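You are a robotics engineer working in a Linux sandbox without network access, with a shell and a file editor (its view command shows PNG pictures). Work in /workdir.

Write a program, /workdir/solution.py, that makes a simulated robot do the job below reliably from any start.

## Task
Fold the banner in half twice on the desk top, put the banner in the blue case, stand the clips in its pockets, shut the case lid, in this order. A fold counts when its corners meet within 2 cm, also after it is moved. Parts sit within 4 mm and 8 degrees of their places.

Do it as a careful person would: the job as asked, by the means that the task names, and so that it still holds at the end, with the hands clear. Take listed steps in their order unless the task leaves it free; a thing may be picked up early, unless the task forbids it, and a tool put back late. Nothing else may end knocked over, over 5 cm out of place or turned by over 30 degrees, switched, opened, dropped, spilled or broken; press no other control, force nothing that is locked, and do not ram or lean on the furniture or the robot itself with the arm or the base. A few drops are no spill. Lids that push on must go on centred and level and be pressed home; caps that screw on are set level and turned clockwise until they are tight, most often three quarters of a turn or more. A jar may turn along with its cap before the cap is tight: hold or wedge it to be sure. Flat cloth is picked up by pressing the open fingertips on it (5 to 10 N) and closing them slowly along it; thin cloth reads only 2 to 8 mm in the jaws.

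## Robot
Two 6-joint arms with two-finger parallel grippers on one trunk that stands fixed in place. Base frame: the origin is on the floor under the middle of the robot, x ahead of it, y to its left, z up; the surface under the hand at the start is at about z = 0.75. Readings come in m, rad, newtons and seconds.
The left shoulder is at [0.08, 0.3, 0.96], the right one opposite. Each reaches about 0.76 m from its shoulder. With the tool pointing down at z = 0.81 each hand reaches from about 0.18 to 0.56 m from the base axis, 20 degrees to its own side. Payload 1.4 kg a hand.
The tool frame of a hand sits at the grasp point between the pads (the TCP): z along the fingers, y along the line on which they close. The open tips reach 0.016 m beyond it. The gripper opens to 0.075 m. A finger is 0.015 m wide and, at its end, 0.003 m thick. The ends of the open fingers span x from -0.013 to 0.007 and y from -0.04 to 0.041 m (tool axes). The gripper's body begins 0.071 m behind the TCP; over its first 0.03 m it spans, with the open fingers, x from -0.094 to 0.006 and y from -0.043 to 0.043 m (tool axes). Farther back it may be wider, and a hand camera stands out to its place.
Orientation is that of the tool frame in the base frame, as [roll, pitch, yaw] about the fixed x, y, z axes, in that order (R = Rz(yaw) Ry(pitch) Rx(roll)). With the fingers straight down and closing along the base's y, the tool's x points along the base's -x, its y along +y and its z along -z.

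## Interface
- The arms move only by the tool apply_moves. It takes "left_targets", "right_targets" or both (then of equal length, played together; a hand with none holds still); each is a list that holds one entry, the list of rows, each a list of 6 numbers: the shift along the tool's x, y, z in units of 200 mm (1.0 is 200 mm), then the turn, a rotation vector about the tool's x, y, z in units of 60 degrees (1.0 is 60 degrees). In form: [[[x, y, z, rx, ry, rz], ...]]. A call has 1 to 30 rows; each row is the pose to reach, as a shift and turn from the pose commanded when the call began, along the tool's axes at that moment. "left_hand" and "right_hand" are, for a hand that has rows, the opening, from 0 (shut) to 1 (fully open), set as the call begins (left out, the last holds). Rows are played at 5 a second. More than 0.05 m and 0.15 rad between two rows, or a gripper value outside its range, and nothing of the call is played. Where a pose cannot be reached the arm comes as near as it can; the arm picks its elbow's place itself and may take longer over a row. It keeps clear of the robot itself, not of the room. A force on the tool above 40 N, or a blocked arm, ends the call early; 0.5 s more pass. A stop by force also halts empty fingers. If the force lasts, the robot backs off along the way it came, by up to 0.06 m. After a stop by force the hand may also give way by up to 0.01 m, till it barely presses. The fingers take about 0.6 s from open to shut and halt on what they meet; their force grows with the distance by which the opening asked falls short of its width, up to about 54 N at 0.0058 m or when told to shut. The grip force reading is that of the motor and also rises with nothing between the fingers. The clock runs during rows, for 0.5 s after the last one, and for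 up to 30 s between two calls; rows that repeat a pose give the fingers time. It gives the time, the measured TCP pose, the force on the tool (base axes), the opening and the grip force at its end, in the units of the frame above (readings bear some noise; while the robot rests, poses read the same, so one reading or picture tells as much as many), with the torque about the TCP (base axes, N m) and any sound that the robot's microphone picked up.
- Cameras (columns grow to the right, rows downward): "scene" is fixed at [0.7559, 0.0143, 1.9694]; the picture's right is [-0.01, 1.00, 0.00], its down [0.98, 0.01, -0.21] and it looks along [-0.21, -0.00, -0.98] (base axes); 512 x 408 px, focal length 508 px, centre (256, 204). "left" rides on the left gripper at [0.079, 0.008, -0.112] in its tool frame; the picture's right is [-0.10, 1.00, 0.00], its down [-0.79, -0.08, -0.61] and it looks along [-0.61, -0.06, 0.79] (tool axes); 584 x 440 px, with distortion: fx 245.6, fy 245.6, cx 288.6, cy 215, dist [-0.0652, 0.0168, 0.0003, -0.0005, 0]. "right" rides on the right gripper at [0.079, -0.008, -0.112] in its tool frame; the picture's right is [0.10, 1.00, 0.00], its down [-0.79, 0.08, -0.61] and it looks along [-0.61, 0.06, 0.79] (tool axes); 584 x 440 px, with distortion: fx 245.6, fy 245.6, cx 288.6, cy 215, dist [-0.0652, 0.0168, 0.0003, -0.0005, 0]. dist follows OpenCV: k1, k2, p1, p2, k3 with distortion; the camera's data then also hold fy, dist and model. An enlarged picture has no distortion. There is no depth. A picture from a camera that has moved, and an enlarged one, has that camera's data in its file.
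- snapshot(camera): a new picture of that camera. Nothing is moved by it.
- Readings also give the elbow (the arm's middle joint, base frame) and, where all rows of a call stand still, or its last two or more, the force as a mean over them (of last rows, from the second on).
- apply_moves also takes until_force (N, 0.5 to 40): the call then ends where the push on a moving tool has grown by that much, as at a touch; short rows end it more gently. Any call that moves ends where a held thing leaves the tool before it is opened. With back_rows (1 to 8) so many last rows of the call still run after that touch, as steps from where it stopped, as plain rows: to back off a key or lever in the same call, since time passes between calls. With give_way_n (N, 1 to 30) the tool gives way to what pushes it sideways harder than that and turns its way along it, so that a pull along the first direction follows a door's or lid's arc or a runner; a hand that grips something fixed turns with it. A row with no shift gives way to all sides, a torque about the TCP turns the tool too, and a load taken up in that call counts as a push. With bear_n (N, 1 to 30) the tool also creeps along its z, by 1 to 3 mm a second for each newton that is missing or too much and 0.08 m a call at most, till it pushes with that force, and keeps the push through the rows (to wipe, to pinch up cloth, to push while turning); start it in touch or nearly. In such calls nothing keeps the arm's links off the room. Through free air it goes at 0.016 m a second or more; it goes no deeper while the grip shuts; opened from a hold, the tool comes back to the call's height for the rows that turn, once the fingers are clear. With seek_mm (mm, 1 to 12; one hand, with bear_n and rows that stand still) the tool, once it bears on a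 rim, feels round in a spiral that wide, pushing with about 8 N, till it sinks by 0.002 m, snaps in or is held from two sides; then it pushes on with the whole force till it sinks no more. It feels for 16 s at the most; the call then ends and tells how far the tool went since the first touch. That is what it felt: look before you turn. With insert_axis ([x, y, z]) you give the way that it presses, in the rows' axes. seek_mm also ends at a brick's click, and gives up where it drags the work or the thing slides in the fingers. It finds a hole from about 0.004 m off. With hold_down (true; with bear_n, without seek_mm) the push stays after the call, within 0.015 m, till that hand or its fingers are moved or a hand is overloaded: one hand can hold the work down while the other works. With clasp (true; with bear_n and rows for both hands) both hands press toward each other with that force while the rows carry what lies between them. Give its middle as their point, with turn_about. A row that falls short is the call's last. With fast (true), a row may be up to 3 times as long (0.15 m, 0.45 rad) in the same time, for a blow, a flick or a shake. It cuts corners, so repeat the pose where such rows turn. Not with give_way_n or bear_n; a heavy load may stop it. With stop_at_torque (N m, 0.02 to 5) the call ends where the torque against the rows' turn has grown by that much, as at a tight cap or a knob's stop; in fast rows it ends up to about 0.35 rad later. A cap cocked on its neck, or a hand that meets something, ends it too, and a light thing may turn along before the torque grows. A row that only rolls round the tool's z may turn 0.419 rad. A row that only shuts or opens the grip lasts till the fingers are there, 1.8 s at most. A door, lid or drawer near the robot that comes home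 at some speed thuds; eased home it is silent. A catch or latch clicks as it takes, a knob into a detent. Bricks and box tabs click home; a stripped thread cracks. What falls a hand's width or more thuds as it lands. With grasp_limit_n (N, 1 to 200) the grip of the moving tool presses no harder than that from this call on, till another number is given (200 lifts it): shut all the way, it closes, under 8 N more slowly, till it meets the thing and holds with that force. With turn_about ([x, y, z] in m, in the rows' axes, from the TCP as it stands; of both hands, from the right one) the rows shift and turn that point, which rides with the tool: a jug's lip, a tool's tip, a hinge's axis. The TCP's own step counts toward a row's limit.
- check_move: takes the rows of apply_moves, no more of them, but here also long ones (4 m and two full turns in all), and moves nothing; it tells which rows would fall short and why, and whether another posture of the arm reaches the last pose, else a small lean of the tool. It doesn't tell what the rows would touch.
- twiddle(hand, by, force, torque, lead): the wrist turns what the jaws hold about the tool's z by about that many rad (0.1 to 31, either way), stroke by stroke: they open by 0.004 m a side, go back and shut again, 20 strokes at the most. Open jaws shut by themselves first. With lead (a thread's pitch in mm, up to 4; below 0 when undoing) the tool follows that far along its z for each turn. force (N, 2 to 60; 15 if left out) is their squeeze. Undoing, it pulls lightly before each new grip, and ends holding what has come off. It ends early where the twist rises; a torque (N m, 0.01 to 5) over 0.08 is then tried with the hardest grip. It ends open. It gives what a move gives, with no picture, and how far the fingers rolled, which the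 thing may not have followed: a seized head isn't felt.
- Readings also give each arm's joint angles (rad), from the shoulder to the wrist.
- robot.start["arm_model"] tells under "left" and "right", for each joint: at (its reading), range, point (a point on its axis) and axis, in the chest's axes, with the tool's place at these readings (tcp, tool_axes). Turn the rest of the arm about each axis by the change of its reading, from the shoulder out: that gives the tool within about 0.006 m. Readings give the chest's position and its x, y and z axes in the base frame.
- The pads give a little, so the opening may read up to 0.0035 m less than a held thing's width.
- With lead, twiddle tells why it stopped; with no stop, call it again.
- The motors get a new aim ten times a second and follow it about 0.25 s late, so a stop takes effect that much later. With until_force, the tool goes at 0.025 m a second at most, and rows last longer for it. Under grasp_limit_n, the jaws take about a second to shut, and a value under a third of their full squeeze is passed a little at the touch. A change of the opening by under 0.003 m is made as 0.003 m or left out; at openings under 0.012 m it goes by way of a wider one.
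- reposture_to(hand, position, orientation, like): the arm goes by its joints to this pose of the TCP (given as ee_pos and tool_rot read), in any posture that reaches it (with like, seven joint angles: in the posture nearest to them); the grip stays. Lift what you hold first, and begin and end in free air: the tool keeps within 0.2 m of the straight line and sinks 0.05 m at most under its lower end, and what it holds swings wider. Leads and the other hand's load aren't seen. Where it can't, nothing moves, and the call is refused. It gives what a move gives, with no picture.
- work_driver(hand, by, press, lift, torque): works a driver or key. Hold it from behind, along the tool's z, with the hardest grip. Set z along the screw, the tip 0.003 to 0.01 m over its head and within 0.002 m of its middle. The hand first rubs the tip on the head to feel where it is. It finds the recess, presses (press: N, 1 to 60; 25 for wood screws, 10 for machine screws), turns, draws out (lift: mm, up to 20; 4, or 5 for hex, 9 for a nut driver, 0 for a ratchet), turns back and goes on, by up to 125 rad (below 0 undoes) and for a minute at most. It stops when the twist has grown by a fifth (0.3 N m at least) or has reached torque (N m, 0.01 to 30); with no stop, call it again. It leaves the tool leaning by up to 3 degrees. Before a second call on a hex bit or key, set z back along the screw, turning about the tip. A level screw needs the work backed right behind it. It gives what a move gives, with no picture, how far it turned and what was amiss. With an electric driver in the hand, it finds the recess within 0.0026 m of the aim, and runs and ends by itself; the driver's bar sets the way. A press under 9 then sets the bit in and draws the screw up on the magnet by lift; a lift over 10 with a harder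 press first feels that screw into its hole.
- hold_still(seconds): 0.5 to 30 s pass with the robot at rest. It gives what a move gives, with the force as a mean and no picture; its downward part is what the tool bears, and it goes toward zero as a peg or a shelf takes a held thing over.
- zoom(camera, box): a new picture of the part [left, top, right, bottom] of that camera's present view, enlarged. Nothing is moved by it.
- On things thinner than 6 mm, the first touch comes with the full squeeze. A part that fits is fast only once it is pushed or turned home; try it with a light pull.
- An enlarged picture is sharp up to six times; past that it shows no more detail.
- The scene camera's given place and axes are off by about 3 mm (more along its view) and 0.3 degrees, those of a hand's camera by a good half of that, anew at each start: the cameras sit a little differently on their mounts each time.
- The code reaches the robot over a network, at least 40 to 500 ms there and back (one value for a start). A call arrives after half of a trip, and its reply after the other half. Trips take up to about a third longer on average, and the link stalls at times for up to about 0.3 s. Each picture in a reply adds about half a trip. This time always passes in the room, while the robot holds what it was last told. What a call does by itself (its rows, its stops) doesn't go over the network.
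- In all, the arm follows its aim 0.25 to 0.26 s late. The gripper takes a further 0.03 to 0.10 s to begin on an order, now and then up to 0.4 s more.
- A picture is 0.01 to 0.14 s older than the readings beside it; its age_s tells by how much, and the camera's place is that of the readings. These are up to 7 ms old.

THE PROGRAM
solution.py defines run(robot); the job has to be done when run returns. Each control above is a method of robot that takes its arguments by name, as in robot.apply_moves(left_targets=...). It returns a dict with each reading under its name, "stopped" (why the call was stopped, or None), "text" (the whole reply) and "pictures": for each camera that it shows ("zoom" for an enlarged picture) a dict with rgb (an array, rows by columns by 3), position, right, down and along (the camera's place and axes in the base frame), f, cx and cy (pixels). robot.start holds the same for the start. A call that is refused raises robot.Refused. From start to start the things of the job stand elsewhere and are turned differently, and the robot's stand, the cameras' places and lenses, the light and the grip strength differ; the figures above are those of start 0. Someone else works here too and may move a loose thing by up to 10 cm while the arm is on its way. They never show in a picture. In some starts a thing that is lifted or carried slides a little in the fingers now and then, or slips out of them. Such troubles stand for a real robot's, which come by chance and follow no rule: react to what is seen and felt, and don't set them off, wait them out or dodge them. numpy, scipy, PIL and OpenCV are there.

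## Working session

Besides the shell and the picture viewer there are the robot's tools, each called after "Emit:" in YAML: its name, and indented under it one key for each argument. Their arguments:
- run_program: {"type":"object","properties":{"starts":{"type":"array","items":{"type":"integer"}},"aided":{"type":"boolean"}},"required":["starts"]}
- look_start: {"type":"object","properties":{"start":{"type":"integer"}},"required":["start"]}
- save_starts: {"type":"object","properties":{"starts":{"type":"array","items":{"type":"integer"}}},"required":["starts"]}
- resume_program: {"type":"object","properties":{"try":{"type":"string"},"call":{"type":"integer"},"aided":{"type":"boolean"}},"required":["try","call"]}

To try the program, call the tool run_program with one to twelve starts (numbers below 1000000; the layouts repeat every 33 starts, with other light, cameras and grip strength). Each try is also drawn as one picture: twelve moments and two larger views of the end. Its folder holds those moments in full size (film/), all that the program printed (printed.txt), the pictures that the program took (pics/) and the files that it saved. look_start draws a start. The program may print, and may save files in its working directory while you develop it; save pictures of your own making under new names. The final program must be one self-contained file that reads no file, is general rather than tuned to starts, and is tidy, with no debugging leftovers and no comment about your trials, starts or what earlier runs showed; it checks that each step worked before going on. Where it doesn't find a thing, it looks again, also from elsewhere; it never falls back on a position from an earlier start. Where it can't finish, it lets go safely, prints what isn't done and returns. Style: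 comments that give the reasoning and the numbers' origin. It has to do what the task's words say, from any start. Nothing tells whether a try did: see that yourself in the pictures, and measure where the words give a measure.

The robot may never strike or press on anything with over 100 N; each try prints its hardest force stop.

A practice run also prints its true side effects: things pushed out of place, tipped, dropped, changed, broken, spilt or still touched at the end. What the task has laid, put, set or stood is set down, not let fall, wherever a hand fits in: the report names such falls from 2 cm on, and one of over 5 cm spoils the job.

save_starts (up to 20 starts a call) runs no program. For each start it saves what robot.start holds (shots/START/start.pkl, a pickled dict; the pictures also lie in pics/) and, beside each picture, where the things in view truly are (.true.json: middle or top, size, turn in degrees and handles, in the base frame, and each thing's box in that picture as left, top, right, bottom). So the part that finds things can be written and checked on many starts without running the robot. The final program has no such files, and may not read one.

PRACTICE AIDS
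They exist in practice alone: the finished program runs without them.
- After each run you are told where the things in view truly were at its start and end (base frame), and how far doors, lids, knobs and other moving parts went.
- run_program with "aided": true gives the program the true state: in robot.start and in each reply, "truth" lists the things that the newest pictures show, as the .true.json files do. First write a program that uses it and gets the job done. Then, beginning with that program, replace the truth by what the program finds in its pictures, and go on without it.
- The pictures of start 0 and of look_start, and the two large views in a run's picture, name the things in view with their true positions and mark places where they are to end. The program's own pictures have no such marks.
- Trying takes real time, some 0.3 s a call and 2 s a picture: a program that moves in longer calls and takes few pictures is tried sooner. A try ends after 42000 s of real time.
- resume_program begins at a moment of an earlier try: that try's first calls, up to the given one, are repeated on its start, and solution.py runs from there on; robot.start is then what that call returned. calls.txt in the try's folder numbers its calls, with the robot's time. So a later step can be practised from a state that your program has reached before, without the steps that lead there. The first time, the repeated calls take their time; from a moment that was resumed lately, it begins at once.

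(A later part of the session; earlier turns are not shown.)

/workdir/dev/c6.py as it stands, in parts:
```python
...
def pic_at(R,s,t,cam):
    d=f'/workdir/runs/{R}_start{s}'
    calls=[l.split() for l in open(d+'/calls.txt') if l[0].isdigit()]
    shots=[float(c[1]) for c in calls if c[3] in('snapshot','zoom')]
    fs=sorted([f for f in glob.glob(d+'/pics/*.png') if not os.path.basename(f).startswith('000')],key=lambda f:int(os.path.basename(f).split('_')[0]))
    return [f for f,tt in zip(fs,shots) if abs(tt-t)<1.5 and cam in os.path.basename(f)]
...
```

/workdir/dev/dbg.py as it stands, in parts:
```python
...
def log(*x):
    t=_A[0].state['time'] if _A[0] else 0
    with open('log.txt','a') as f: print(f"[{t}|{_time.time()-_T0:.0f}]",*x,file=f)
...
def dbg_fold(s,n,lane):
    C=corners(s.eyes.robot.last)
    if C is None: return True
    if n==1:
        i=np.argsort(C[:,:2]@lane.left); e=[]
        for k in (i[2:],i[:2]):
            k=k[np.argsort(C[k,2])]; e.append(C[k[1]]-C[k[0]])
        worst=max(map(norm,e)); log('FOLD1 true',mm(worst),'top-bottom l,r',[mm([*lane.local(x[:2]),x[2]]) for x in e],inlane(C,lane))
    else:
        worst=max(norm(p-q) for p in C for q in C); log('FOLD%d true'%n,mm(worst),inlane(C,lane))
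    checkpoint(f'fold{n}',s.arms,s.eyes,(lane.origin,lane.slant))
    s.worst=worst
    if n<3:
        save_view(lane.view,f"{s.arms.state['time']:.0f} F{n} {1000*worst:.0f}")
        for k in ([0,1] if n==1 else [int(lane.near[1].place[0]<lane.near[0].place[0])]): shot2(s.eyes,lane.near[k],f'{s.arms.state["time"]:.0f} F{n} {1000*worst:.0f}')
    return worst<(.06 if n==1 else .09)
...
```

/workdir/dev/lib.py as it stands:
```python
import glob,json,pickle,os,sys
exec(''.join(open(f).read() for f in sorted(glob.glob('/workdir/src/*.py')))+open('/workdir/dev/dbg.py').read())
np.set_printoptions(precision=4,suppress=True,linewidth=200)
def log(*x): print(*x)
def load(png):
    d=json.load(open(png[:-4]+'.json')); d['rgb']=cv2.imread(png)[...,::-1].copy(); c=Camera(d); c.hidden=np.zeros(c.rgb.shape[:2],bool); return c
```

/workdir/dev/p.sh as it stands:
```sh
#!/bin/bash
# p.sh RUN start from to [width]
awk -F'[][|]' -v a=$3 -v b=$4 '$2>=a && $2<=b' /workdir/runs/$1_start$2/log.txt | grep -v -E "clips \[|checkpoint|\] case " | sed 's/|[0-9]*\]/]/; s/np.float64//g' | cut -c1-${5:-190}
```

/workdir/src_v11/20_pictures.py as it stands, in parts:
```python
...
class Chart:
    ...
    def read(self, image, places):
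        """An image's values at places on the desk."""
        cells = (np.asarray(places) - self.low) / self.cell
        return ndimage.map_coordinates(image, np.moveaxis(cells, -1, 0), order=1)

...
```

```bash
cd /workdir; for s in 0 1 4 5 6 13 16 22 26; do echo == $s; grep -B3 -E "plan \(\[" runs/046_start$s/log.txt | grep -E "TRUE|sheet" | sed 's/|[0-9]*\]/]/; s/np.float64//g' | cut -c1-150 > /tmp/a.txt; grep -E "FOLD|still|down|STOWED" runs/046_start$s/log.txt | sed 's/|[0-9]*\]/]/; s/np.float64//g; s/top-bottom l,r//' | cut -c1-170 >> /tmp/a.txt; sort -t'[' -k2,2n -s /tmp/a.txt | grep -v " down "; done
```

```text
== 0
[452.1]   TRUE 1:[0,206,10] 2:[-3,-205,1] 0:[195,208,2] 3:[218,-201,5]
[478.8]    still [[8,209,-123],[-9,208,-123],[-3,-204,-139],[14,-203,-138]] span 375
[492.7] FOLD1 true 12 True  ['[1,-3,12]', '[-5,1,1]'] [[0,207,1],[1,204,13],[-1,-208,3],[4,-209,2]]
[579.3]    still [[0,-35,-206],[-15,-34,-203],[7,-45,-206],[3,-38,-209]] span 110
[611.4]    FOLD2 unseen 22 [[9,-58,2],[9,-54,14],[15,-70,1],[9,-64,1]]
[635.1] STOWED x [-44,112] y [-101,111] rim [118,118] size [155,209]
[635.1] FOLD3 true 21 () [[-1,-68,7],[1,-63,19],[-2,-78,5],[-2,-75,6]]
== 1
[268.3]   TRUE 1:[-1,212,1] 2:[-1,-204,1] 0:[221,213,7] 3:[218,-198,2]
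[290.6]    still [[6,212,-128],[5,209,-128],[-2,-205,-135],[9,-202,-135]] span 380
[302.4] FOLD1 true 4 True  ['[2,2,0]', '[-3,-2,1]'] [[1,212,1],[-1,210,1],[-1,-205,2],[2,-203,1]]
[577.1]   TRUE 0:[2,212,3] 3:[3,-200,8] 1:[222,209,1] 2:[219,-205,2]
[598.5]    still [[0,215,-126],[18,213,-126],[7,-201,-138],[-5,-198,-133]] span 378
[610.4] FOLD1 true 12 True  ['[-3,0,3]', '[2,7,9]'] [[2,212,4],[5,212,1],[2,-205,1],[4,-198,10]]
[691.8]    still [[-20,-19,-195],[-1,-7,-201],[-2,-35,-208],[17,-57,-182]] span 117
[717.1]    FOLD2 unseen 50 [[8,-53,4],[6,-46,2],[9,-71,1],[40,-83,1]]
[736.7] STOWED x [-52,116] y [-118,117] rim [124,124] size [159,221]
[736.7] FOLD3 true 40 () [[8,-62,9],[-6,-48,6],[-4,-70,5],[20,-79,5]]
== 4
[418.2]   TRUE 1:[4,202,5] 2:[5,-206,1] 0:[182,204,4] 3:[215,-200,1]
[457.1]    still [[15,196,18],[26,186,-101],[2,-214,-102],[55,-185,-112]] span 377
[470.1] FOLD1 true 146 False  ['[145,-10,6]', '[52,20,0]'] [[151,194,10],[6,204,4],[4,-201,1],[57,-181,1]]
== 5
[454.6]   TRUE 1:[10,205,12] 2:[4,-208,2] 0:[226,210,1] 3:[224,-203,3]
[482.1]    still [[13,212,-128],[-3,206,-126],[-2,-206,-132],[15,-205,-134]] span 375
[495.1] FOLD1 true 15 True  ['[2,-9,12]', '[-3,-1,1]'] [[7,211,1],[9,202,13],[5,-208,2],[8,-207,1]]
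[578.7]    still [[7,-64,-207],[-2,-67,-196],[19,-55,-200],[7,-58,-207]] span 112
[607.7]    FOLD2 unseen 16 [[11,-69,2],[19,-67,14],[22,-63,1],[14,-60,1]]
[634.7] STOWED x [-59,111] y [-117,111] rim [96,113] size [151,214]
[634.7] FOLD3 true 17 () [[-2,-68,6],[7,-62,19],[8,-64,5],[-1,-62,5]]
== 6
[370.1]   TRUE 1:[8,198,11] 2:[-2,-214,1] 0:[226,202,3] 3:[218,-208,2]
[395.5]    still [[27,215,-104],[-3,193,-127],[3,-218,-107],[9,-197,-136]] span 378
[409.7] FOLD1 true 33 False  ['[-19,-25,10]', '[-15,21,0]'] [[27,210,1],[8,185,11],[14,-221,1],[-1,-200,1]]
[634.5]   TRUE 0:[7,202,1] 3:[-2,-210,10] 1:[210,188,12] 2:[202,-220,2]
[660.8]    still [[17,220,-104],[15,204,-120],[20,-203,-135],[-5,-189,-137]] span 377
[675.2] FOLD1 true 22 True  ['[-8,-19,10]', '[-3,19,9]'] [[16,209,3],[8,190,13],[2,-218,1],[-1,-199,10]]
[789.2]    still [[-25,-96,-196],[-26,-63,-209],[23,-3,-199],[29,-34,-174]] span 116
== 13
[414.9]   TRUE 0:[-5,203,10] 3:[-4,-202,1] 1:[212,204,2] 2:[215,-207,5]
[440.3]    still [[-13,211,-127],[11,208,-128],[21,-201,-136],[10,-191,-133]] span 375
[454.6] FOLD1 true 11 True  ['[0,-2,8]', '[-1,11,0]'] [[-5,207,9],[-5,209,1],[-3,-207,1],[-4,-196,1]]
[555.5]    still [[-4,-74,-198],[10,-66,-206],[-12,-28,-206],[-7,-26,-185]] span 112
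[585.3]    FOLD2 unseen 56 [[1,-98,8],[-3,-97,1],[0,-45,1],[14,-43,1]]
[615.5] STOWED x [-59,122] y [-105,108] rim [113,106] size [181,209]
[615.5] FOLD3 true 40 () [[10,-94,11],[5,-94,5],[-6,-59,5],[-4,-57,5]]
== 16
[294.0]   TRUE 1:[17,201,8] 2:[16,-210,1] 0:[221,214,1] 3:[200,-191,2]
[318.0]    still [[28,213,-120],[17,203,-120],[11,-206,-134],[39,-198,-135]] span 378
[330.6] FOLD1 true 14 True  ['[1,-12,7]', '[-1,-5,1]'] [[15,214,1],[15,202,8],[17,-210,2],[18,-205,1]]
[700.9]   TRUE 1:[13,206,10] 2:[15,-206,4] 0:[220,219,7] 3:[200,-196,2]
[716.8] FOLD1 not laid
[759.1]   TRUE 0:[12,210,2] 3:[17,-208,1] 1:[236,206,11] 2:[239,-204,3]
[782.7]    still [[2,210,-126],[16,206,-123],[46,-202,-132],[36,-201,-134]] span 374
[794.3] FOLD1 true 6 True  ['[-4,3,3]', '[-3,3,0]'] [[13,211,10],[17,208,7],[20,-208,1],[17,-205,1]]
== 22
[653.4]   TRUE 1:[1,204,8] 2:[0,-207,5] 0:[174,207,2] 3:[198,-199,3]
[676.8]    still [[2,199,-9],[73,119,-163],[-60,-219,-116],[56,-185,-120]] span 375
[688.4] FOLD1 true 229 False  ['[196,63,99]', '[15,87,0]'] [[182,237,1],[-14,174,-98],[2,-208,1],[17,-121,1]]
== 26
[448.5]   TRUE 1:[-1,214,1] 2:[-2,-197,11] 0:[195,215,5] 3:[199,-194,2]
[475.1]    still [[10,213,-122],[6,208,-123],[-9,-199,-137],[15,-198,-135]] span 378
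[488.0] FOLD1 true 13 True  ['[2,3,0]', '[-5,1,12]'] [[1,216,3],[-1,213,3],[-2,-198,13],[3,-199,1]]
[553.8]    still [[-14,-67,-202],[-24,-67,-197],[-6,-73,-199],[-13,-71,-202]] span 118
[581.2] FOLD2 true 14 True [[-9,-69,4],[-8,-65,4],[-3,-78,1],[-5,-75,3]]
[602.2] STOWED x [-51,102] y [-107,104] rim [95,116] size [151,210]
[602.2] FOLD3 true 17 () [[-5,-67,8],[-7,-58,7],[-5,-75,5],[-5,-73,7]]
```

```bash
cd /workdir; cat > dev/q1.py <<'E'
import re,glob,collections,ast
D=collections.defaultdict(list)
for f in sorted(glob.glob('runs/046_start*/log.txt')+glob.glob('runs/031_start*/log.txt')):
    L=open(f).read().replace('np.float64','').splitlines()
    for i,l in enumerate(L):
        if '  TRUE' in l and 'sheet' in L[i-1]:
            m=re.search(r"w (\d+) d (\[.*?\]).*corners \[\('(\d+)', (\d+)\), \('(\d+)', (\d+)\)\]",L[i-1])
            if not m: continue
            w=int(m[1]); lk=(int(m[3]),int(m[5])); 
            C=[(int(a),ast.literal_eval(b)) for a,b in re.findall(r'(\d):(\[.*?\])',l)]
            if w>406 and max(lk)<10 and abs(C[0][1][1]-207)<15 and abs(C[1][1][1]+207)<15:
                D[('L',C[0][0])].append((C[0][1][2],lk[0])); D[('R',C[1][0])].append((C[1][1][2],lk[1]))
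for k in sorted(D): print(k,len(D[k]),' '.join(f'{z}/{l}' for z,l in sorted(D[k])))
E
python3 dev/q1.py; python3 - <<'E'
import glob,re,cv2,numpy as np
fs=[]
for s in (1,5,6,26):
    fs+=sorted(glob.glob(f'/workdir/runs/046_start{s}/view*.jpg'))[-12:]
print(len(fs))
E
cat dev/views.py
```

```text
('L', 0) 45 1/1 1/1 1/1 1/2 1/2 1/2 1/3 1/3 1/3 1/3 1/3 1/3 1/3 1/3 1/3 1/4 1/4 1/4 1/4 1/4 1/4 1/5 1/5 1/5 1/5 1/6 1/6 1/7 1/8 2/3 2/5 2/5 3/5 4/1 4/3 4/3 4/3 4/7 4/9 5/0 5/5 6/3 7/9 10/5 18/4
('L', 1) 40 1/0 1/0 1/0 1/0 1/0 1/2 1/2 1/2 1/2 1/2 1/2 1/2 1/2 1/2 1/3 1/3 1/3 1/3 1/3 1/4 1/5 1/5 1/5 1/6 1/7 1/8 1/9 5/4 6/9 7/3 8/5 8/8 10/3 10/3 10/4 11/6 11/7 12/7 13/3 14/2
('L', 2) 14 1/0 1/1 1/2 1/2 1/3 1/4 1/4 1/5 1/8 2/2 3/0 6/3 7/2 7/5
('L', 3) 15 1/3 1/3 1/5 1/6 1/6 1/6 1/7 1/9 1/9 2/0 3/9 5/7 8/3 8/3 12/9
('R', 0) 15 1/0 1/1 1/1 1/3 1/4 1/5 1/6 2/1 2/1 2/2 2/2 2/2 2/2 5/2 5/3
('R', 1) 14 1/1 1/1 1/2 1/2 1/7 2/3 2/3 3/3 5/4 11/0 11/2 11/3 13/5 18/6
('R', 2) 40 1/0 1/0 1/0 1/0 1/1 1/1 1/1 1/1 1/1 1/1 1/2 1/2 1/2 1/2 1/2 1/3 1/3 1/4 1/4 1/4 1/5 2/1 2/2 3/0 3/2 3/2 4/1 4/2 5/1 5/2 5/3 5/3 5/4 6/5 9/7 11/4 12/5 12/8 13/4 18/3
('R', 3) 45 1/0 1/0 1/0 1/1 1/1 1/1 1/1 1/1 1/1 1/1 1/2 1/2 1/2 1/3 1/3 1/3 1/3 1/3 1/3 1/3 1/3 1/3 1/3 1/3 1/4 1/4 1/4 1/4 1/4 1/4 1/5 1/5 1/6 1/7 1/7 2/0 2/1 6/6 8/6 10/0 10/6 11/7 11/8 12/6 13/7
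48
import sys,glob,cv2,numpy as np
# views.py RUN starts cols W : one row per start, duplicates dropped
R,S,cols,W=sys.argv[1],sys.argv[2].split(','),int(sys.argv[3]),int(sys.argv[4]); skip=int(sys.argv[5]) if len(sys.argv)>5 else 2
rows=[]; H=int(W*.66)
for s in S:
    ims=[];prev=None
    for f in sorted(glob.glob(f'/workdir/runs/{R}_start{s}/view*.jpg'))[skip:]:
        i=cv2.imread(f); k=W/i.shape[1]; i=cv2.resize(i,None,fx=k,fy=k,interpolation=cv2.INTER_AREA)
        o=np.zeros((H,W,3),np.uint8); o[:min(H,len(i))]=i[:H,:W]; o[-14:,:W//2]=i[-14:,:W//2]
        if prev is not None and (np.abs(o.astype(int)-prev).max(2)>40).mean()<0.004: continue
        prev=o.astype(int); o=o.copy(); cv2.putText(o,s,(W-25,H-4),0,.45,(0,255,255),1); ims.append(o)
    rows+=ims
rows+=[rows[0]*0]*(-len(rows)%cols)
cv2.imwrite('/workdir/v/a.png',np.vstack([np.hstack(rows[k:k+cols]) for k in range(0,len(rows),cols)])); print(len(rows))
```

```bash
cd /workdir; cat > dev/q2.py <<'E'
import re,glob,collections,ast,sys
for f in sorted(glob.glob(f'runs/{sys.argv[1]}_start*/log.txt')):
    L=open(f).read().replace('np.float64','').splitlines(); out=[]
    for i,l in enumerate(L):
        if 'ROUND diag' in l: out.append('D')
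        if 'FOLD1' in l: out.append('F')
        if '  TRUE' in l and 'sheet' in L[i-1]:
            m=re.search(r"w (\d+) d (\[.*?\]).*corners \[\('(\d+)', (\d+)\), \('(\d+)', (\d+)\)\]",L[i-1])
            if not m: continue
            C=[(int(a),ast.literal_eval(b)) for a,b in re.findall(r'(\d):(\[.*?\])',l)]
            d=ast.literal_eval(m[2])
            out.append(f"({C[0][0]}:{C[0][1][2]}/{m[3]} {C[1][0]}:{C[1][1][2]}/{m[5]} w{m[1]} d{min(d)} far {C[2][1][0]},{C[2][1][2]} {C[3][1][0]},{C[3][1][2]})")
    print(f[5:-8],' '.join(out))
E
python3 dev/q2.py 046
```

```text
046_start0 D D (0:4/7 3:2/1 w417 d236 far 192,10 217,29) (1:9/12 2:15/5 w421 d256 far 221,5 219,6) (0:1/6 3:1/1 w418 d256 far 220,10 218,5) (1:10/3 2:1/2 w416 d239 far 195,2 218,5) F
046_start1 D (0:1/1 3:1/4 w417 d221 far 238,2 169,3) (1:1/8 2:1/4 w416 d256 far 221,4 217,3) (0:1/2 3:1/3 w419 d257 far 220,2 219,2) (1:1/3 2:1/2 w418 d255 far 221,7 218,2) F D (0:6/3 3:11/8 w417 d212 far 201,2 225,2) (1:1/0 2:1/3 w410 d255 far 218,10 220,9) (0:3/5 3:8/6 w420 d256 far 222,1 219,2) F
046_start11 D (0:1/3 3:1/3 w413 d236 far 199,2 179,14) (1:1/3 2:1/0 w407 d231 far 171,5 212,1) (0:4/3 3:1/1 w415 d219 far 139,2 219,5) (1:1/3 2:1/1 w410 d214 far 143,6 217,1) (0:1/3 3:1/1 w413 d217 far 134,3 221,1) (1:1/2 2:1/1 w414 d216 far 146,6 213,1) (0:1/4 3:1/1 w414 d215 far 134,2 217,1) D (2:1/1 1:1/7 w414 d189 far 100,1 289,17) (3:1/9 0:1/4 w415 d208 far 138,2 201,2) (2:1/0 1:2/0 w388 d216 far 133,3 220,5) (3:1/9 0:2/2 w413 d219 far 148,2 201,7) (2:1/0 1:1/2 w412 d217 far 141,1 217,1) (3:1/7 0:2/2 w416 d214 far 140,2 210,5)
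046_start13 D D (1:1/4 2:5/3 w418 d285 far 277,16 268,22) (0:10/5 3:1/5 w418 d256 far 212,2 215,5) F D (1:14/2 2:1/2 w417 d244 far 212,28 199,1)
046_start16 D (0:1/2 3:1/3 w413 d240 far 285,15 209,2) (1:9/12 2:2/3 w419 d256 far 238,2 234,2) (0:1/5 3:1/3 w417 d236 far 212,9 203,2) (1:8/8 2:1/1 w416 d238 far 221,1 200,2) F D (0:4/9 3:1/1 w409 d235 far 290,13 196,2) (1:10/14 2:3/1 w417 d237 far 231,7 201,2) (0:4/1 3:1/0 w409 d236 far 214,10 210,2) (1:10/3 2:4/2 w417 d237 far 220,7 200,2) F (1:10/4 2:4/1 w418 d237 far 219,7 199,2) (0:2/3 3:1/1 w418 d257 far 236,11 239,3) F
046_start2 D D D (0:1/1 3:1/0 w408 d238 far 196,2 277,15) (1:1/9 2:1/1 w408 d252 far 212,4 206,5) (0:1/1 3:1/1 w413 d256 far 213,2 209,13) (1:1/2 2:1/2 w415 d253 far 209,3 207,7) F D (0:1/3 3:13/7 w416 d257 far 218,19 215,2) (1:1/2 2:1/3 w413 d255 far 211,3 214,12) (0:1/4 3:10/6 w418 d256 far 213,6 214,6)
046_start22 D D (0:2/5 3:1/17 w411 d157 far 180,2 34,5) D (0:7/9 3:1/2 w414 d224 far 180,1 208,22) (1:6/9 2:18/3 w416 d233 far 174,4 218,1) (0:4/3 3:1/3 w415 d229 far 170,7 213,5) (1:8/5 2:5/2 w414 d229 far 174,2 198,3) F (1:-98/0 2:1/4 w420 d154 far 182,1 17,1) (1:7/5 3:1/2 w406 d128 far 2,8 231,1) (1:7/3 2:5/3 w414 d234 far 180,7 201,3)
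046_start24 D D (1:2/5 2:5/0 w362 d171 far 189,1 89,1) D
046_start26 D (1:1/4 3:1/0 w213 d186 far 286,8 68,16) D D (0:5/0 3:1/4 w409 d152 far 40,2 212,16) (1:1/3 2:11/4 w415 d233 far 195,5 199,2) F
046_start4 D D (0:1/7 2:41/0 w297 d162 far 216,1 57,1) D (0:5/5 3:1/4 w414 d237 far 237,6 208,1) (1:5/4 2:1/4 w412 d233 far 182,4 215,1) F D D (1:1/2 2:1/4 w415 d289 far 291,4 274,19) (0:7/6 3:9/10 w415 d254 far 222,2 225,1)
046_start5 D (1:1/3 3:1/0 w182 d194 far 289,7 111,11) D (0:1/2 3:1/3 w416 d278 far 282,13 281,1) (1:9/11 2:14/7 w419 d253 far 221,1 223,2) (0:1/3 3:1/3 w419 d255 far 229,12 227,5) (1:12/7 2:2/2 w420 d255 far 226,1 224,3) F
046_start6 D (0:1/3 3:1/4 w418 d160 far 202,13 123,7) (1:9/13 2:1/4 w419 d255 far 224,1 220,2) (0:1/3 3:1/4 w422 d257 far 230,13 218,2) (1:11/6 2:1/1 w421 d256 far 226,3 218,2) F D (1:11/7 2:1/0 w413 d209 far 230,16 191,1) (0:1/4 3:10/0 w412 d235 far 210,12 202,2) F
```

```bash
cd /workdir; for x in "0 492 580" "1 302 420" "1 610 692" "5 495 580" "6 675 790" "13 454 556" "16 330 470" "26 488 554"; do set -- $x; echo == $x; dev/p.sh 046 $1 $2 $3 175 | grep -E "plan|pinch|keel|shut|STOP|TEXT|FOLD1|still" | sed 's/ang 180 //; s/askew 90  //' | cut -c1-150; done
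```

```text
== 0 492 580
[492.7] FOLD1 true 12 True top-bottom l,r ['[1,-3,12]', '[-5,1,1]'] [[0,207,1],[1,204,13],[-1,-208,3],[4,-209,2]]
[492.7] plan 0 [371,137] [(-0.15, -0.6), ((0.75), 0.0)] ('[407,260]', (-1.5)) 1.3
[513.5] pinch l [508,137] yaw 0 tilt 0.0 press 1,0,-0 shut 6,-1,-1 up 1,3,21 gap 0.0022
[522.1]   keel ridge [[13,199,1],[14,196,13],[19,-195,3],[22,-196,2]] [0.0403, 0.04]
[543.0]    shut [0,0,-1] 0.0033
[543.0]   keel right [[0,182,1],[2,181,12],[19,-195,3],[22,-196,2]] [0.0403, 0.0033]
[566.8]    shut [-4,-4,-1] 0.0022
[566.8]   keel left [[18,180,1],[21,179,13],[21,-194,3],[24,-195,2]] [0.0022, 0.0033]
[579.3]    still [[0,-35,-206],[-15,-34,-203],[7,-45,-206],[3,-38,-209]] span 110
== 1 302 420
[302.4] FOLD1 true 4 True top-bottom l,r ['[2,2,0]', '[-3,-2,1]'] [[1,212,1],[-1,210,1],[-1,-205,2],[2,-203,1]]
[302.4] plan 0 [362,106] [(-0.15, -0.45), ((0.6), 0.0)] ('[399,265]', (-1.35)) 1.7
[321.4] pinch l [499,106] yaw -0 tilt 0.0 press -1,1,3 shut 7,-0,2 up -1,4,18 gap 0.0018
[328.1]   keel ridge [[17,202,1],[15,199,1],[26,-192,1],[28,-196,1]] [0.0398, 0.0402]
[343.5]    shut [0,-1,-1] 0.0019
[343.5]   keel miss [[17,202,2],[2,187,1],[26,-192,1],[28,-196,1]] [0.0398, 0.0019]
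[349.3]    shut [0,-1,1] 0.0019
[349.3]   keel miss [[17,202,2],[2,187,1],[26,-192,1],[28,-196,1]] [0.0398, 0.0019]
[358.5]    shut [0,1,0] 0.0021
[358.5]   keel miss [[17,203,2],[-23,162,1],[2,-173,1],[26,-194,2]] [0.0398, 0.0021]
[358.5]   keel right [[17,203,2],[-23,162,1],[2,-173,1],[26,-194,2]] [0.0398, 0.0021]
[374.6] pinch l [480,298] ang 92 yaw -45 tilt 0.0 askew 0  press -1,1,2 shut 2,4,2 up 20,-2,22 gap 0.0014
[391.5] STOP row 1 (right hand): the held thing left the tool
[393.3] STOP row 1 (right hand): the held thing left the tool
[397.8] pinch r [354,-22] ang 91 yaw 9 tilt 0.0 askew 0  press 0,1,4 shut 24,-4,4 up 26,1,20 gap 0.0018
== 1 610 692
[610.4] FOLD1 true 12 True top-bottom l,r ['[-3,0,3]', '[2,7,9]'] [[2,212,4],[5,212,1],[2,-205,1],[4,-198,10]]
[610.4] plan 0 [361,108] [(-0.15, -0.45), ((0.6), 0.0)] ('[399,265]', (-1.35)) 1.7
[627.9] STOP row 3 (left hand): the held thing left the tool
[629.8] pinch l [498,107] yaw -0 tilt 0.0 press -1,-1,3 shut 8,-2,2 up 2,-0,22 gap 0.0
[641.4] pinch l [498,107] yaw -0 tilt 0.0 press 1,-1,3 shut 1,-2,3 up 3,1,18 gap 0.0018
[649.9]   keel ridge [[42,196,3],[43,196,1],[48,-197,1],[50,-190,10]] [0.0398, 0.0402]
[666.2]    shut [-2,0,0] 0.0029
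[666.2]   keel right [[27,186,4],[28,186,1],[34,-188,1],[31,-170,11]] [0.0398, 0.0029]
[681.3]    shut [0,1,2] 0.0018
[681.3]   keel left [[31,185,4],[32,185,1],[34,-188,1],[31,-171,11]] [0.0018, 0.0029]
[691.8]    still [[-20,-19,-195],[-1,-7,-201],[-2,-35,-208],[17,-57,-182]] span 117
== 5 495 580
[495.1] FOLD1 true 15 True top-bottom l,r ['[2,-9,12]', '[-3,-1,1]'] [[7,211,1],[9,202,13],[5,-208,2],[8,-207,1]]
[495.1] plan 0.15 [365,17] [(-0.15, -0.6), ((0.6), 0.0)] ('[424,208]', (-1.35)) 2.2
[514.5] pinch l [503,19] yaw 1 tilt 0.1 press 2,-1,4 shut -2,4,3 up 2,4,24 gap 0.002
[524.1]   keel ridge [[28,198,1],[29,189,13],[23,-195,3],[25,-196,1]] [0.0401, 0.0401]
[545.7]    shut [1,0,0] 0.0031
[545.7]   keel right [[13,185,1],[16,176,12],[22,-195,3],[24,-195,1]] [0.0401, 0.0031]
[566.8]    shut [-1,-2,4] 0.002
[566.8]   keel left [[13,185,1],[16,176,13],[21,-194,3],[23,-194,1]] [0.002, 0.0031]
[578.7]    still [[7,-64,-207],[-2,-67,-196],[19,-55,-200],[7,-58,-207]] span 112
== 6 675 790
[675.2] FOLD1 true 22 True top-bottom l,r ['[-8,-19,10]', '[-3,19,9]'] [[16,209,3],[8,190,13],[2,-218,1],[-1,-199,10]]
[675.2] plan 0 [384,172] [(0, -0.75), ((0.75), 0.0)] ('[406,227]', (-1.5)) 1.4
[697.5] STOP row 3 (left hand): the held thing left the tool
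[700.3] pinch l [520,163] yaw -3 tilt 0.0 press 0,0,-2 shut -1,1,-2 up 0,-1,21 gap 0.0
[714.4] pinch l [520,163] yaw -3 tilt 0.0 press -1,0,-1 shut -2,1,-2 up -1,-2,19 gap 0.0019
[724.4]   keel ridge [[65,184,5],[52,168,13],[59,-194,1],[52,-177,10]] [0.0398, 0.0401]
[744.4]    shut [1,0,1] 0.0118
[744.4]   keel miss [[48,178,2],[45,178,1],[59,-194,1],[51,-177,10]] [0.0398, 0.0118]
[756.9]    shut [-1,-2,-2] 0.0026
[756.9]   keel right [[45,175,2],[42,176,2],[44,-180,1],[34,-158,10]] [0.0398, 0.0026]
[777.9]    shut [4,1,4] 0.0013
[777.9]   keel left [[45,175,2],[43,175,2],[44,-180,1],[34,-158,10]] [0.0013, 0.0026]
[789.2]    still [[-25,-96,-196],[-26,-63,-209],[23,-3,-199],[29,-34,-174]] span 116
== 13 454 556
[454.6] FOLD1 true 11 True top-bottom l,r ['[0,-2,8]', '[-1,11,0]'] [[-5,207,9],[-5,209,1],[-3,-207,1],[-4,-196,1]]
[454.6] plan 0 [362,243] [(-0.15, -0.15), ((0.75), 0.3)] ('[394,314]', (-1.35)) 1.5
[471.1] pinch l [498,244] yaw 0 tilt 0.0 press 2,1,5 shut -6,1,5 up 0,-1,21 gap 0.0014
[479.1]   keel ridge [[11,197,8],[10,199,1],[20,-198,1],[19,-187,2]] [0.0394, 0.0401]
[500.9]    shut [1,0,4] 0.002
[500.9]   keel miss [[3,187,7],[3,191,1],[11,-185,1],[13,-180,2]] [0.0394, 0.002]
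[513.8]    shut [-1,2,0] 0.0024
[513.8]   keel miss [[3,187,7],[3,191,1],[12,-189,1],[15,-184,2]] [0.0394, 0.0024]
[524.7]    shut [2,1,3] 0.0027
[524.7]   keel right [[4,190,7],[4,194,1],[8,-188,1],[11,-184,2]] [0.0394, 0.0027]
[545.0]    shut [0,0,2] 0.002
[545.0]   keel left [[3,191,8],[3,195,1],[21,-183,1],[23,-179,2]] [0.002, 0.0031]
[555.5]    still [[-4,-74,-198],[10,-66,-206],[-12,-28,-206],[-7,-26,-185]] span 112
== 16 330 470
[330.6] FOLD1 true 14 True top-bottom l,r ['[1,-12,7]', '[-1,-5,1]'] [[15,214,1],[15,202,8],[17,-210,2],[18,-205,1]]
[330.6] plan 0.3 [369,-35] [(0, -0.75), ((0.75), 0.0)] ('[367,157]', (-1.2)) 1.7
[346.1] pinch l [506,-30] yaw 2 tilt 0.3 press 1,2,5 shut 2,9,4 up -1,3,24 gap 0.0021
[353.7]   keel ridge [[44,200,1],[44,188,9],[25,-203,2],[25,-198,1]] [0.0402, 0.0402]
[373.8]    shut [1,-1,1] 0.0018
[373.8]   keel miss [[47,205,1],[33,178,8],[22,-201,2],[26,-200,1]] [0.0402, 0.0018]
[383.0]    shut [0,0,0] 0.0018
[383.0]   keel miss [[47,205,1],[32,177,8],[21,-201,2],[26,-200,1]] [0.0402, 0.0018]
[389.8]    shut [1,1,1] 0.0018
[389.8]   keel miss [[49,212,1],[29,178,8],[19,-197,2],[23,-197,1]] [0.0402, 0.0018]
[389.8]   keel right [[49,212,1],[29,178,8],[19,-197,2],[23,-197,1]] [0.0402, 0.0018]
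[407.4] pinch l [503,156] ang 77 yaw -47 tilt 0.0 askew 0  press 1,-0,2 shut 12,0,3 up 23,-5,20 gap 0.0021
[429.5] pinch r [333,-44] ang 97 yaw -36 tilt 0.0 askew 0  press -0,-1,-3 shut 34,-2,-2 up 29,-0,29 gap 0.0021
[462.3] pinch l [423,4] ang 89 yaw -26 tilt 0.0 askew 0  press 2,0,4 shut 15,6,3 up 20,-4,19 gap 0.0
== 26 488 554
[488.0] FOLD1 true 13 True top-bottom l,r ['[2,3,0]', '[-5,1,12]'] [[1,216,3],[-1,213,3],[-2,-198,13],[3,-199,1]]
[488.0] plan 0 [373,172] [(0, -0.75), ((0.75), 0.0)] ('[407,237]', (-1.5)) 1.4
[501.3] pinch l [510,170] yaw -1 tilt 0.0 press -2,-1,-3 shut 5,-2,-3 up 2,1,20 gap 0.0017
[507.9]   keel ridge [[17,208,3],[16,205,3],[2,-196,13],[6,-198,1]] [0.0397, 0.04]
[525.2]    shut [0,1,-1] 0.0038
[525.2]   keel right [[6,194,3],[5,191,3],[-5,-186,13],[-2,-188,1]] [0.0397, 0.0038]
[543.8]    shut [1,-1,2] 0.0017
[543.8]   keel left [[7,193,3],[6,190,3],[-6,-185,13],[-2,-188,1]] [0.0017, 0.0038]
[553.8]    still [[-14,-67,-202],[-24,-67,-197],[-6,-73,-199],[-13,-71,-202]] span 118
```

```bash
cd /workdir; for f in runs/04[0-6]_start*/log.txt runs/038_start*/log.txt; do grep -B1 -E "FOLD[123] true" $f | sed 's/|[0-9]*\]/]/; s/np.float64//g; s/top-bottom l,r//' | awk -v f=${f:5:11} '/sheet/{s=$0; sub(/.* w /,"w ",s)} /FOLD/{print f,$2,$4,$5,s; s=""}'; done | tr -d "'" | cut -c1-170
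```

```text
040_start7/ FOLD1 7 True w 416 d [146,147,147,147,146] ext [149,419] corners [(4, 91), (4, 89)] A 0.061
040_start7/ FOLD2 23 True w 165 d [192,202,202,204,209] ext [209,161] corners [(11, 84), (11, 85)] A 0.03
040_start7/ FOLD3 48 () 
041_start7/ FOLD1 6 True w 416 d [147,146,147,148,145] ext [150,418] corners [(3, 91), (5, 89)] A 0.061
041_start7/ FOLD2 76 False w 177 d [89,217,236,238,208] ext [240,178] corners [(10, 93), (1, 118)] A 0.034
042_start7/ FOLD1 17 True w 419 d [147,146,147,148,144] ext [149,421] corners [(3, 93), (11, 87)] A 0.061
043_start7/ FOLD1 7 True w 415 d [145,146,146,148,145] ext [148,417] corners [(4, 92), (5, 88)] A 0.061
044_start7/ FOLD1 8 True w 416 d [146,147,147,147,146] ext [149,418] corners [(5, 91), (3, 89)] A 0.061
044_start7/ FOLD2 5 True w 145 d [208,208,208,208,208] ext [165,152] corners [(2, 89), (1, 93)] A 0.023
045_start7/ FOLD1 7 True w 416 d [146,147,147,147,145] ext [149,419] corners [(5, 90), (3, 90)] A 0.061
045_start7/ FOLD2 6 True w 148 d [212,211,211,211,211] ext [186,152] corners [(1, 91), (4, 87)] A 0.024
045_start7/ FOLD3 7 False 
046_start0/ FOLD1 12 True w 419 d [148,148,149,149,149] ext [153,418] corners [(5, 90), (1, 92)] A 0.061
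046_start0/ FOLD3 21 () w 155 d [208,208,206,208,207] ext [209,155] corners [(3, 88), (3, 89)] A 0.03
046_start1/ FOLD1 4 True w 418 d [146,147,148,149,147] ext [150,417] corners [(3, 91), (1, 93)] A 0.061
046_start1/ FOLD1 12 True w 420 d [145,148,150,148,147] ext [150,418] corners [(3, 89), (5, 90)] A 0.061
046_start1/ FOLD3 40 () w 164 d [202,215,219,223,218] ext [226,163] corners [(10, 94), (14, 85)] A 0.031
046_start13 FOLD1 11 True w 420 d [149,149,148,148,146] ext [153,421] corners [(3, 94), (2, 91)] A 0.062
046_start13 FOLD3 40 () w 186 d [193,208,206,210,202] ext [215,181] corners [(11, 89), (9, 86)] A 0.034
046_start16 FOLD1 14 True w 418 d [145,148,148,149,149] ext [154,421] corners [(3, 89), (0, 93)] A 0.061
046_start16 FOLD1 6 True w 423 d [149,148,149,148,148] ext [153,420] corners [(2, 89), (4, 89)] A 0.061
046_start22 FOLD1 229 False w 420 d [200,194,174,183,154] ext [234,442] corners [(0, 114), (4, 91)] A 0.072
046_start26 FOLD1 13 True w 413 d [147,148,147,150,151] ext [156,414] corners [(3, 95), (2, 93)] A 0.06
046_start26 FOLD2 14 True w 149 d [211,212,214,212,213] ext [173,153] corners [(8, 89), (3, 95)] A 0.021
046_start26 FOLD3 17 () w 151 d [209,208,207,208,209] ext [210,151] corners [(3, 90), (3, 89)] A 0.031
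046_start4/ FOLD1 146 False w 402 d [149,131,130,134,136] ext [161,421] corners [(2, 104), (4, 91)] A 0.054
046_start5/ FOLD1 15 True w 418 d [150,148,148,148,152] ext [157,417] corners [(3, 89), (0, 92)] A 0.061
046_start5/ FOLD3 17 () w 147 d [210,207,204,209,214] ext [214,152] corners [(3, 89), (0, 93)] A 0.03
046_start6/ FOLD1 33 False w 431 d [144,140,142,143,145] ext [145,431] corners [(23, 88), (15, 86)] A 0.06
046_start6/ FOLD1 22 True w 426 d [150,148,146,148,144] ext [156,428] corners [(11, 93), (3, 90)] A 0.061
038_start7/ FOLD1 7 [[5,5,0], w 416 d [146,146,146,147,145] ext [149,418] corners [(6, 89), (3, 89)] A 0.061
038_start7/ FOLD2 11 [[4,-71,3],[1,-70,1],[4,-71,1],[11,-72,1]] w 148 d [201,206,210,210,211] ext [211,151] corners [(2, 88), (3, 91)] A 0.03
038_start7/ FOLD3 67 [[409,-257,19],[416,-192,6],[415,-193,6],[416,-193,5]] 
```

```bash
cd /workdir; python3 - <<'E'
import sys; sys.argv=['x']
exec(open('dev/c6.py').read().split("if __name__")[0])
fs=[]
for s,t in ((0,611.4),(1,717.1),(5,607.7),(13,585.3),(26,581.2)):
    f=pic_at('046',s,t,'zoom'); print(s,f); fs.append(f[0])
ims=[cv2.resize(cv2.imread(f),(410,326)) for f in fs]; ims.append(ims[0]*0)
cv2.imwrite('v/a.png',np.vstack([np.hstack(ims[:3]),np.hstack(ims[3:])]))
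E
```

```text
0 ['/workdir/runs/046_start0/pics/399_zoom.png', '/workdir/runs/046_start0/pics/400_zoom.png']
1 ['/workdir/runs/046_start1/pics/564_zoom.png', '/workdir/runs/046_start1/pics/565_zoom.png']
5 ['/workdir/runs/046_start5/pics/399_zoom.png', '/workdir/runs/046_start5/pics/400_zoom.png']
13 ['/workdir/runs/046_start13/pics/403_zoom.png', '/workdir/runs/046_start13/pics/404_zoom.png']
26 ['/workdir/runs/046_start26/pics/450_zoom.png', '/workdir/runs/046_start26/pics/452_zoom.png']
```

View /workdir/v/a.png

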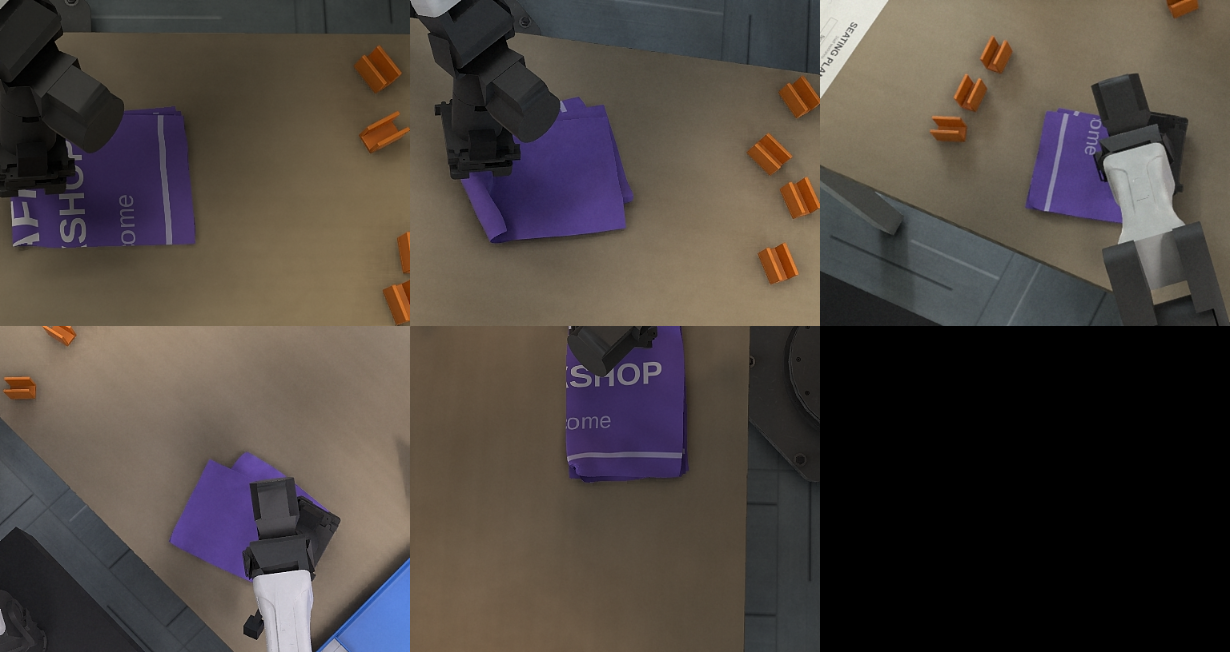

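```bash
cd /workdir; for x in "0 80 320" "2 45 340" "4 40 380" "22 50 480" "26 40 410" "5 40 330" "13 40 370"; do set -- $x; echo == $1; dev/p.sh 046 $1 $2 $3 175 | grep -E "ROUND|pinch|STOP|TEXT|taut|trailing|upper|single|sheet" | grep -v "left the tool" | sed -E 's/pinch (.) .*ang ([0-9]+) .*gap (.*)/p\1 a\2 g\3/; s/trailing (.) exp .* off (\S+) from holder (\S+) .*/tr\1\2/; s/sheet .* w ([0-9]+) d .* A (.*)/w\1 A\2/; s/ROUND diagonal False/\nD/; s/STOP.*FORCE.*/F40/; s/ striped.*//; s/TEXT [0-9]+ (.{30}).*/\1/' | sed -E 's/^\[[0-9.]+\] +//' | tr '\n' ';' | sed 's/;;D/\n D/g; s/;D;/\n D;/g' | cut -c1-700; echo; done
```

```text
== 0
w0 A0.032
 D;pl a54 g0.0013;single ['[3,24,48,40]'];trr[24,22];pr a126 g0.002;taut 392;taut ['[4,23,47,33]', '[41,42,16,8]'];single ['[35,41,19,4]'];trl[61,-40];pl a152 g0.0114;w199 A0.034
 D;pl a84 g0.002;single ['[4,22,47,39]'];trr[-39,49];pr a98 g0.0018;taut 463;taut ['[1,22,47,37]', '[48,38,2,24]'];upper left;trl[0,7];pl a94 g0.002;taut 362;taut ['[23,1,37,44]', '[47,37,2,25]'];w417 A0.095;ROUND turn True;

== 2
w0 A0.026
 D;F40;pl a29 g0.0016;w9 A0.026
 D;pl a93 g0.0022;single ['[37,27,7,20]'];trr[-5,196];pr a91 g0.0013;w309 A0.025
 D;pl a81 g0.0019;single ['[27,2,30,42]'];trr[40,80];pr a135 g0.0022;taut 342;taut ['[26,4,33,40]', '[41,32,11,13]'];single ['[42,39,11,12]'];trl[-6,-32];pl a114 g0.0022;taut 372;taut ['[21,1,37,42]', '[42,39,11,13]'];single ['[20,2,36,45]'];trr[87,25];pr a85 g0.0022;taut 435;taut ['[22,1,36,42]', '[39,44,19,4]'];upper right;trr[-12,-25];pr a83 g0.0019;taut 353;taut ['[22,1,36,43]', '[47,37,3,25]'];w408 A0.103;ROUND turn True;

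== 4
w83 A0.029
 D;pl a32 g0.0027;single ['[5,4,27,24]'];trr[110,223];w122 A0.025
 D;pl a39 g0.0016;single ['[4,25,48,37]'];trr[-51,53];pr a97 g0.0022;taut 425;taut ['[4,23,44,37]', '[43,36,2,12]'];single ['[41,33,1,10]'];trl[52,-36];pl a85 g0.0016;taut 422;taut ['[0,28,44,38]', '[43,34,2,11]'];single ['[1,27,48,38]'];trr[-6,40];pr a98 g0.0022;taut 422;taut ['[1,27,43,39]', '[42,35,3,8]'];upper left;trl[-14,-41];pl a97 g0.0022;taut 329;taut ['[25,1,34,39]', '[39,33,3,8]'];w297 A0.068
 D;pl a103 g0.0;pl a103 g0.0022;single ['[3,25,43,32]'];trr[72,37];pr a88 g0.0016;taut 466;taut ['[3,25,47,35]', '[45,38,2,22]'];upper left;trl[-13,-4];pl a92 g0.0022;taut 360;taut ['[23,1,37,42]', '[46,36,1,21]'];w414 A0.104;ROUND turn True;

== 22
w0 A0.023
 D;pl a56 g0.002;single ['[3,25,49,39]'];trr[72,-15];pr a91 g0.0;pr a91 g0.0017;w140 A0.031
 D;pl a88 g0.0017;single ['[8,15,44,41]'];trr[-10,31];pr a70 g0.0023;taut 368;taut ['[11,14,38,40]', '[41,25,6,16]'];single ['[39,35,5,15]'];trl[-16,-46];pl a119 g0.0017;taut 415;taut ['[2,25,43,37]', '[43,35,6,17]'];single ['[2,26,48,39]'];trr[-65,23];pr a96 g0.0017;taut 460;taut ['[2,26,50,37]', '[48,39,9,16]'];upper left;trl[-13,13];pl a91 g0.0;pl a91 g0.002;taut 380;taut ['[19,1,37,41]', '[44,39,9,14]'];w411 A0.073
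 D;pl a100 g0.0;pl a100 g0.0017;single ['[2,25,46,37]'];trr[-13,32];pr a91 g0.002;taut 398;taut ['[1,26,41,35]', '[42,37,2,7]'];single ['[38,36,2,4]'];trl[29,-46];pl a109 g0.002;taut 398;taut ['[1,24,41,31]', '[40,37,2,9]'];single ['[1,25,47,35]'];trr[-28,-33];pr a87 g0.0017;taut 474;taut ['[1,24,49,36]', '[48,38,2,24]'];upper left;

== 26
w91 A0.024
 D;pl a16 g0.0026;single ['[4,9,31,26]'];trr[50,139];pr a93 g0.002;taut 360;taut ['[4,11,36,30]', '[36,36,1,20]'];single ['[45,39,1,18]'];trl[55,29];pl a64 g0.002;taut 448;taut ['[1,24,45,36]', '[45,38,1,21]'];upper left;trl[-18,14];F40;w213 A0.07
 D;pl a65 g0.002;single ['[1,23,45,37]'];trr[19,37];pr a137 g0.0104;w93 A0.03
 D;pl a71 g0.0032;single ['[3,20,44,35]'];trr[28,71];pr a107 g0.0133;taut 342;taut ['[3,21,42,36]', '[35,42,18,6]'];single ['[37,44,20,4]'];trl[20,-9];pl a123 g0.002;taut 393;taut ['[11,7,38,39]', '[40,42,18,7]'];right hand out of reach, appro;single ['[9,7,38,39]'];trr[2,57];pr a91 g0.0017;taut 422;taut ['[12,7,38,42]', '[39,46,23,3]'];upper right;trr[-9,0];pr a97 g0.0017;taut 388;taut ['[13,7,40,39]', '[48,38,3,24]'];w409 A0.077;ROUND turn True;pl a180 g0.0;pr a180 g0.002;

== 5
w0 A0.037
 D;pl a34 g0.002;single ['[4,10,37,29]'];trr[19,64];pr a87 g0.0017;taut 416;taut ['[4,12,43,33]', '[43,37,1,24]'];single ['[46,38,1,23]'];trl[31,29];pl a92 g0.0017;taut 505;taut ['[1,29,51,39]', '[51,38,2,24]'];upper left;trl[-10,-34];F40;w182 A0.07
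 D;pl a61 g0.0017;single ['[1,28,48,38]'];trr[51,-60];pr a91 g0.0017;taut 501;taut ['[1,28,51,39]', '[51,38,2,24]'];upper left;trl[-11,-20];pl a89 g0.002;taut 369;taut ['[26,0,38,46]', '[48,37,2,25]'];w416 A0.115;ROUND turn True;

== 13
w91 A0.028
 D;pl a31 g0.0024;single ['[4,9,33,28]'];trr[-65,174];pr a90 g0.0017;taut 340;taut ['[4,9,37,27]', '[34,33,9,18]'];single ['[46,41,9,18]'];trl[-18,1];pl a95 g0.002;taut 409;taut ['[5,4,41,36]', '[44,41,8,18]'];single ['[4,15,42,37]'];trr[36,56];pr a133 g0.0027;taut 343;taut ['[5,16,36,36]', '[37,20,3,4]'];single ['[42,38,2,10]'];trl[29,-73];pl a94 g0.002;taut 350;taut ['[12,7,35,37]', '[38,35,3,3]'];right hand out of reach, appro;w380 A0.056
 D;pl a89 g0.0017;single ['[1,26,48,38]'];trr[0,-36];pr a85 g0.0017;taut 496;taut ['[1,27,51,36]', '[51,37,2,22]'];upper right;trr[15,-7];pr a99 g0.0017;taut 383;taut ['[1,27,49,38]', '[40,45,25,3]'];w418 A0.117;ROUND turn True;
```

```bash
cd /workdir; grep -H -B2 -A3 "FORCE" runs/046_start*/log.txt | sed 's/runs.046_//; s/.log.txt//; s/|[0-9]*\]/]/; s/(the readings are from after the stop)//' | grep -v -E "clips|sheet" | cut -c1-260; grep -H "TEXT" runs/046_start*/log.txt | sed 's/runs.046_//; s/.log.txt//; s/|[0-9]*\]/]/' | cut -c1-230 | grep -v "start2:" | head -20
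```

```text
start11-[55.3] sight l [-15,23] 11 foot -5 0.98
start11-[57.4] sight l [11,-1] 11 foot 2 1.0
start11:[57.4] STOP row 3 (left hand): FORCE 40 N  ([0.5514, 0.3591, 0.7665], [-7.7, -0.5, -4.5], [-0.12, 1.34, 0.0, 0.52, 1.24, 1.57, 0.04], 3, [-0.01, -0.04, 0.09, 0.0, 0.02, 0.01])
start11-[61.6] pick l [564,372] yaw 11 tilt 0.1 twist 0.0 off [14,1,19]
start11-[63.7] gap 0.0008
--
start16-[700.9] checkpoint flat_486 486
start16-[700.9] plan ([('[449,163]', -87, 0), ('[467,-248]', 93, 0)], '[348,-36]') 2.5
start16:[710.1] STOP row 3 (left hand): FORCE 40 N  ([0.4591, 0.1517, 0.7685], [0.9, -0.8, 1.4], [0.44, 0.87, 0.0, 1.44, 0.82, 1.56, -1.06], 3, [0.02, 0.09, 0.15, -0.02, -0.01, -0.01])
start16-[716.8] FOLD1 not laid
--
start2-[47.5] ROUND diagonal False
start2:[61.3] STOP row 1 (left hand): FORCE 40 N  ([0.2843, 0.2022, 0.7672], [-0.5, -0.7, 2.1], [0.42, 0.5, 0.0, 2.17, 0.58, 1.58, 0.03], 1, [0.0, 0.0, 0.0, 0.0, 0.0, 0.0])
start2-[64.2] pinch l [274,194] ang 29 yaw -17 tilt 0.0 askew 90  press -1,-4,3 shut -3,-2,2 up -0,1,27 gap 0.0016
--
start26-[154.7] upper left striped left 0.22
start26-[161.1] trailing l exp [350,332] off [-18,14] from holder 385 0.5
start26:[164.8] STOP row 3 (left hand): FORCE 40 N  ([0.3415, 0.3402, 0.7665], [-0.6, 0.3, 1.9], [-0.28, 0.46, 0.0, 2.21, 0.44, 1.54, 0.92], 3, [-0.04, -0.01, 0.16, 0.0, -0.0, 0.0])
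start26-[172.2]   TRUE 1:[3,112,1] 3:[-12,-110,1] 0:[286,121,8] 2:[68,-271,16]
--
start5-[175.6] upper left striped left 0.28
start5-[183.0] trailing l exp [380,85] off [-10,-34] from holder 373 0.5
start5:[189.0] STOP row 3 (left hand): FORCE 40 N  ([0.3884, 0.0425, 0.7684], [0.0, -0.2, 0.8], [0.76, 0.82, 0.0, 1.54, 0.73, 1.58, -0.96], 3, [0.03, 0.02, 0.17, 0.0, -0.0, -0.01])
start5-[197.6]   TRUE 1:[7,89,1] 3:[-1,-88,1] 0:[289,164,7] 2:[111,-302,11]
start13:[218.7] TEXT 136 right hand out of reach, approached as far as the arm can: row 10 (row 10: joint 3, 4 at its end (1 is at the shoulder); short by 0.102 m and 0.052 rad)
start26:[296.9] TEXT 218 right hand out of reach, approached as far as the arm can: row 1 (row 1: the arm can't take that pose from this posture; short by 0.0 m and 0.07 rad)
```

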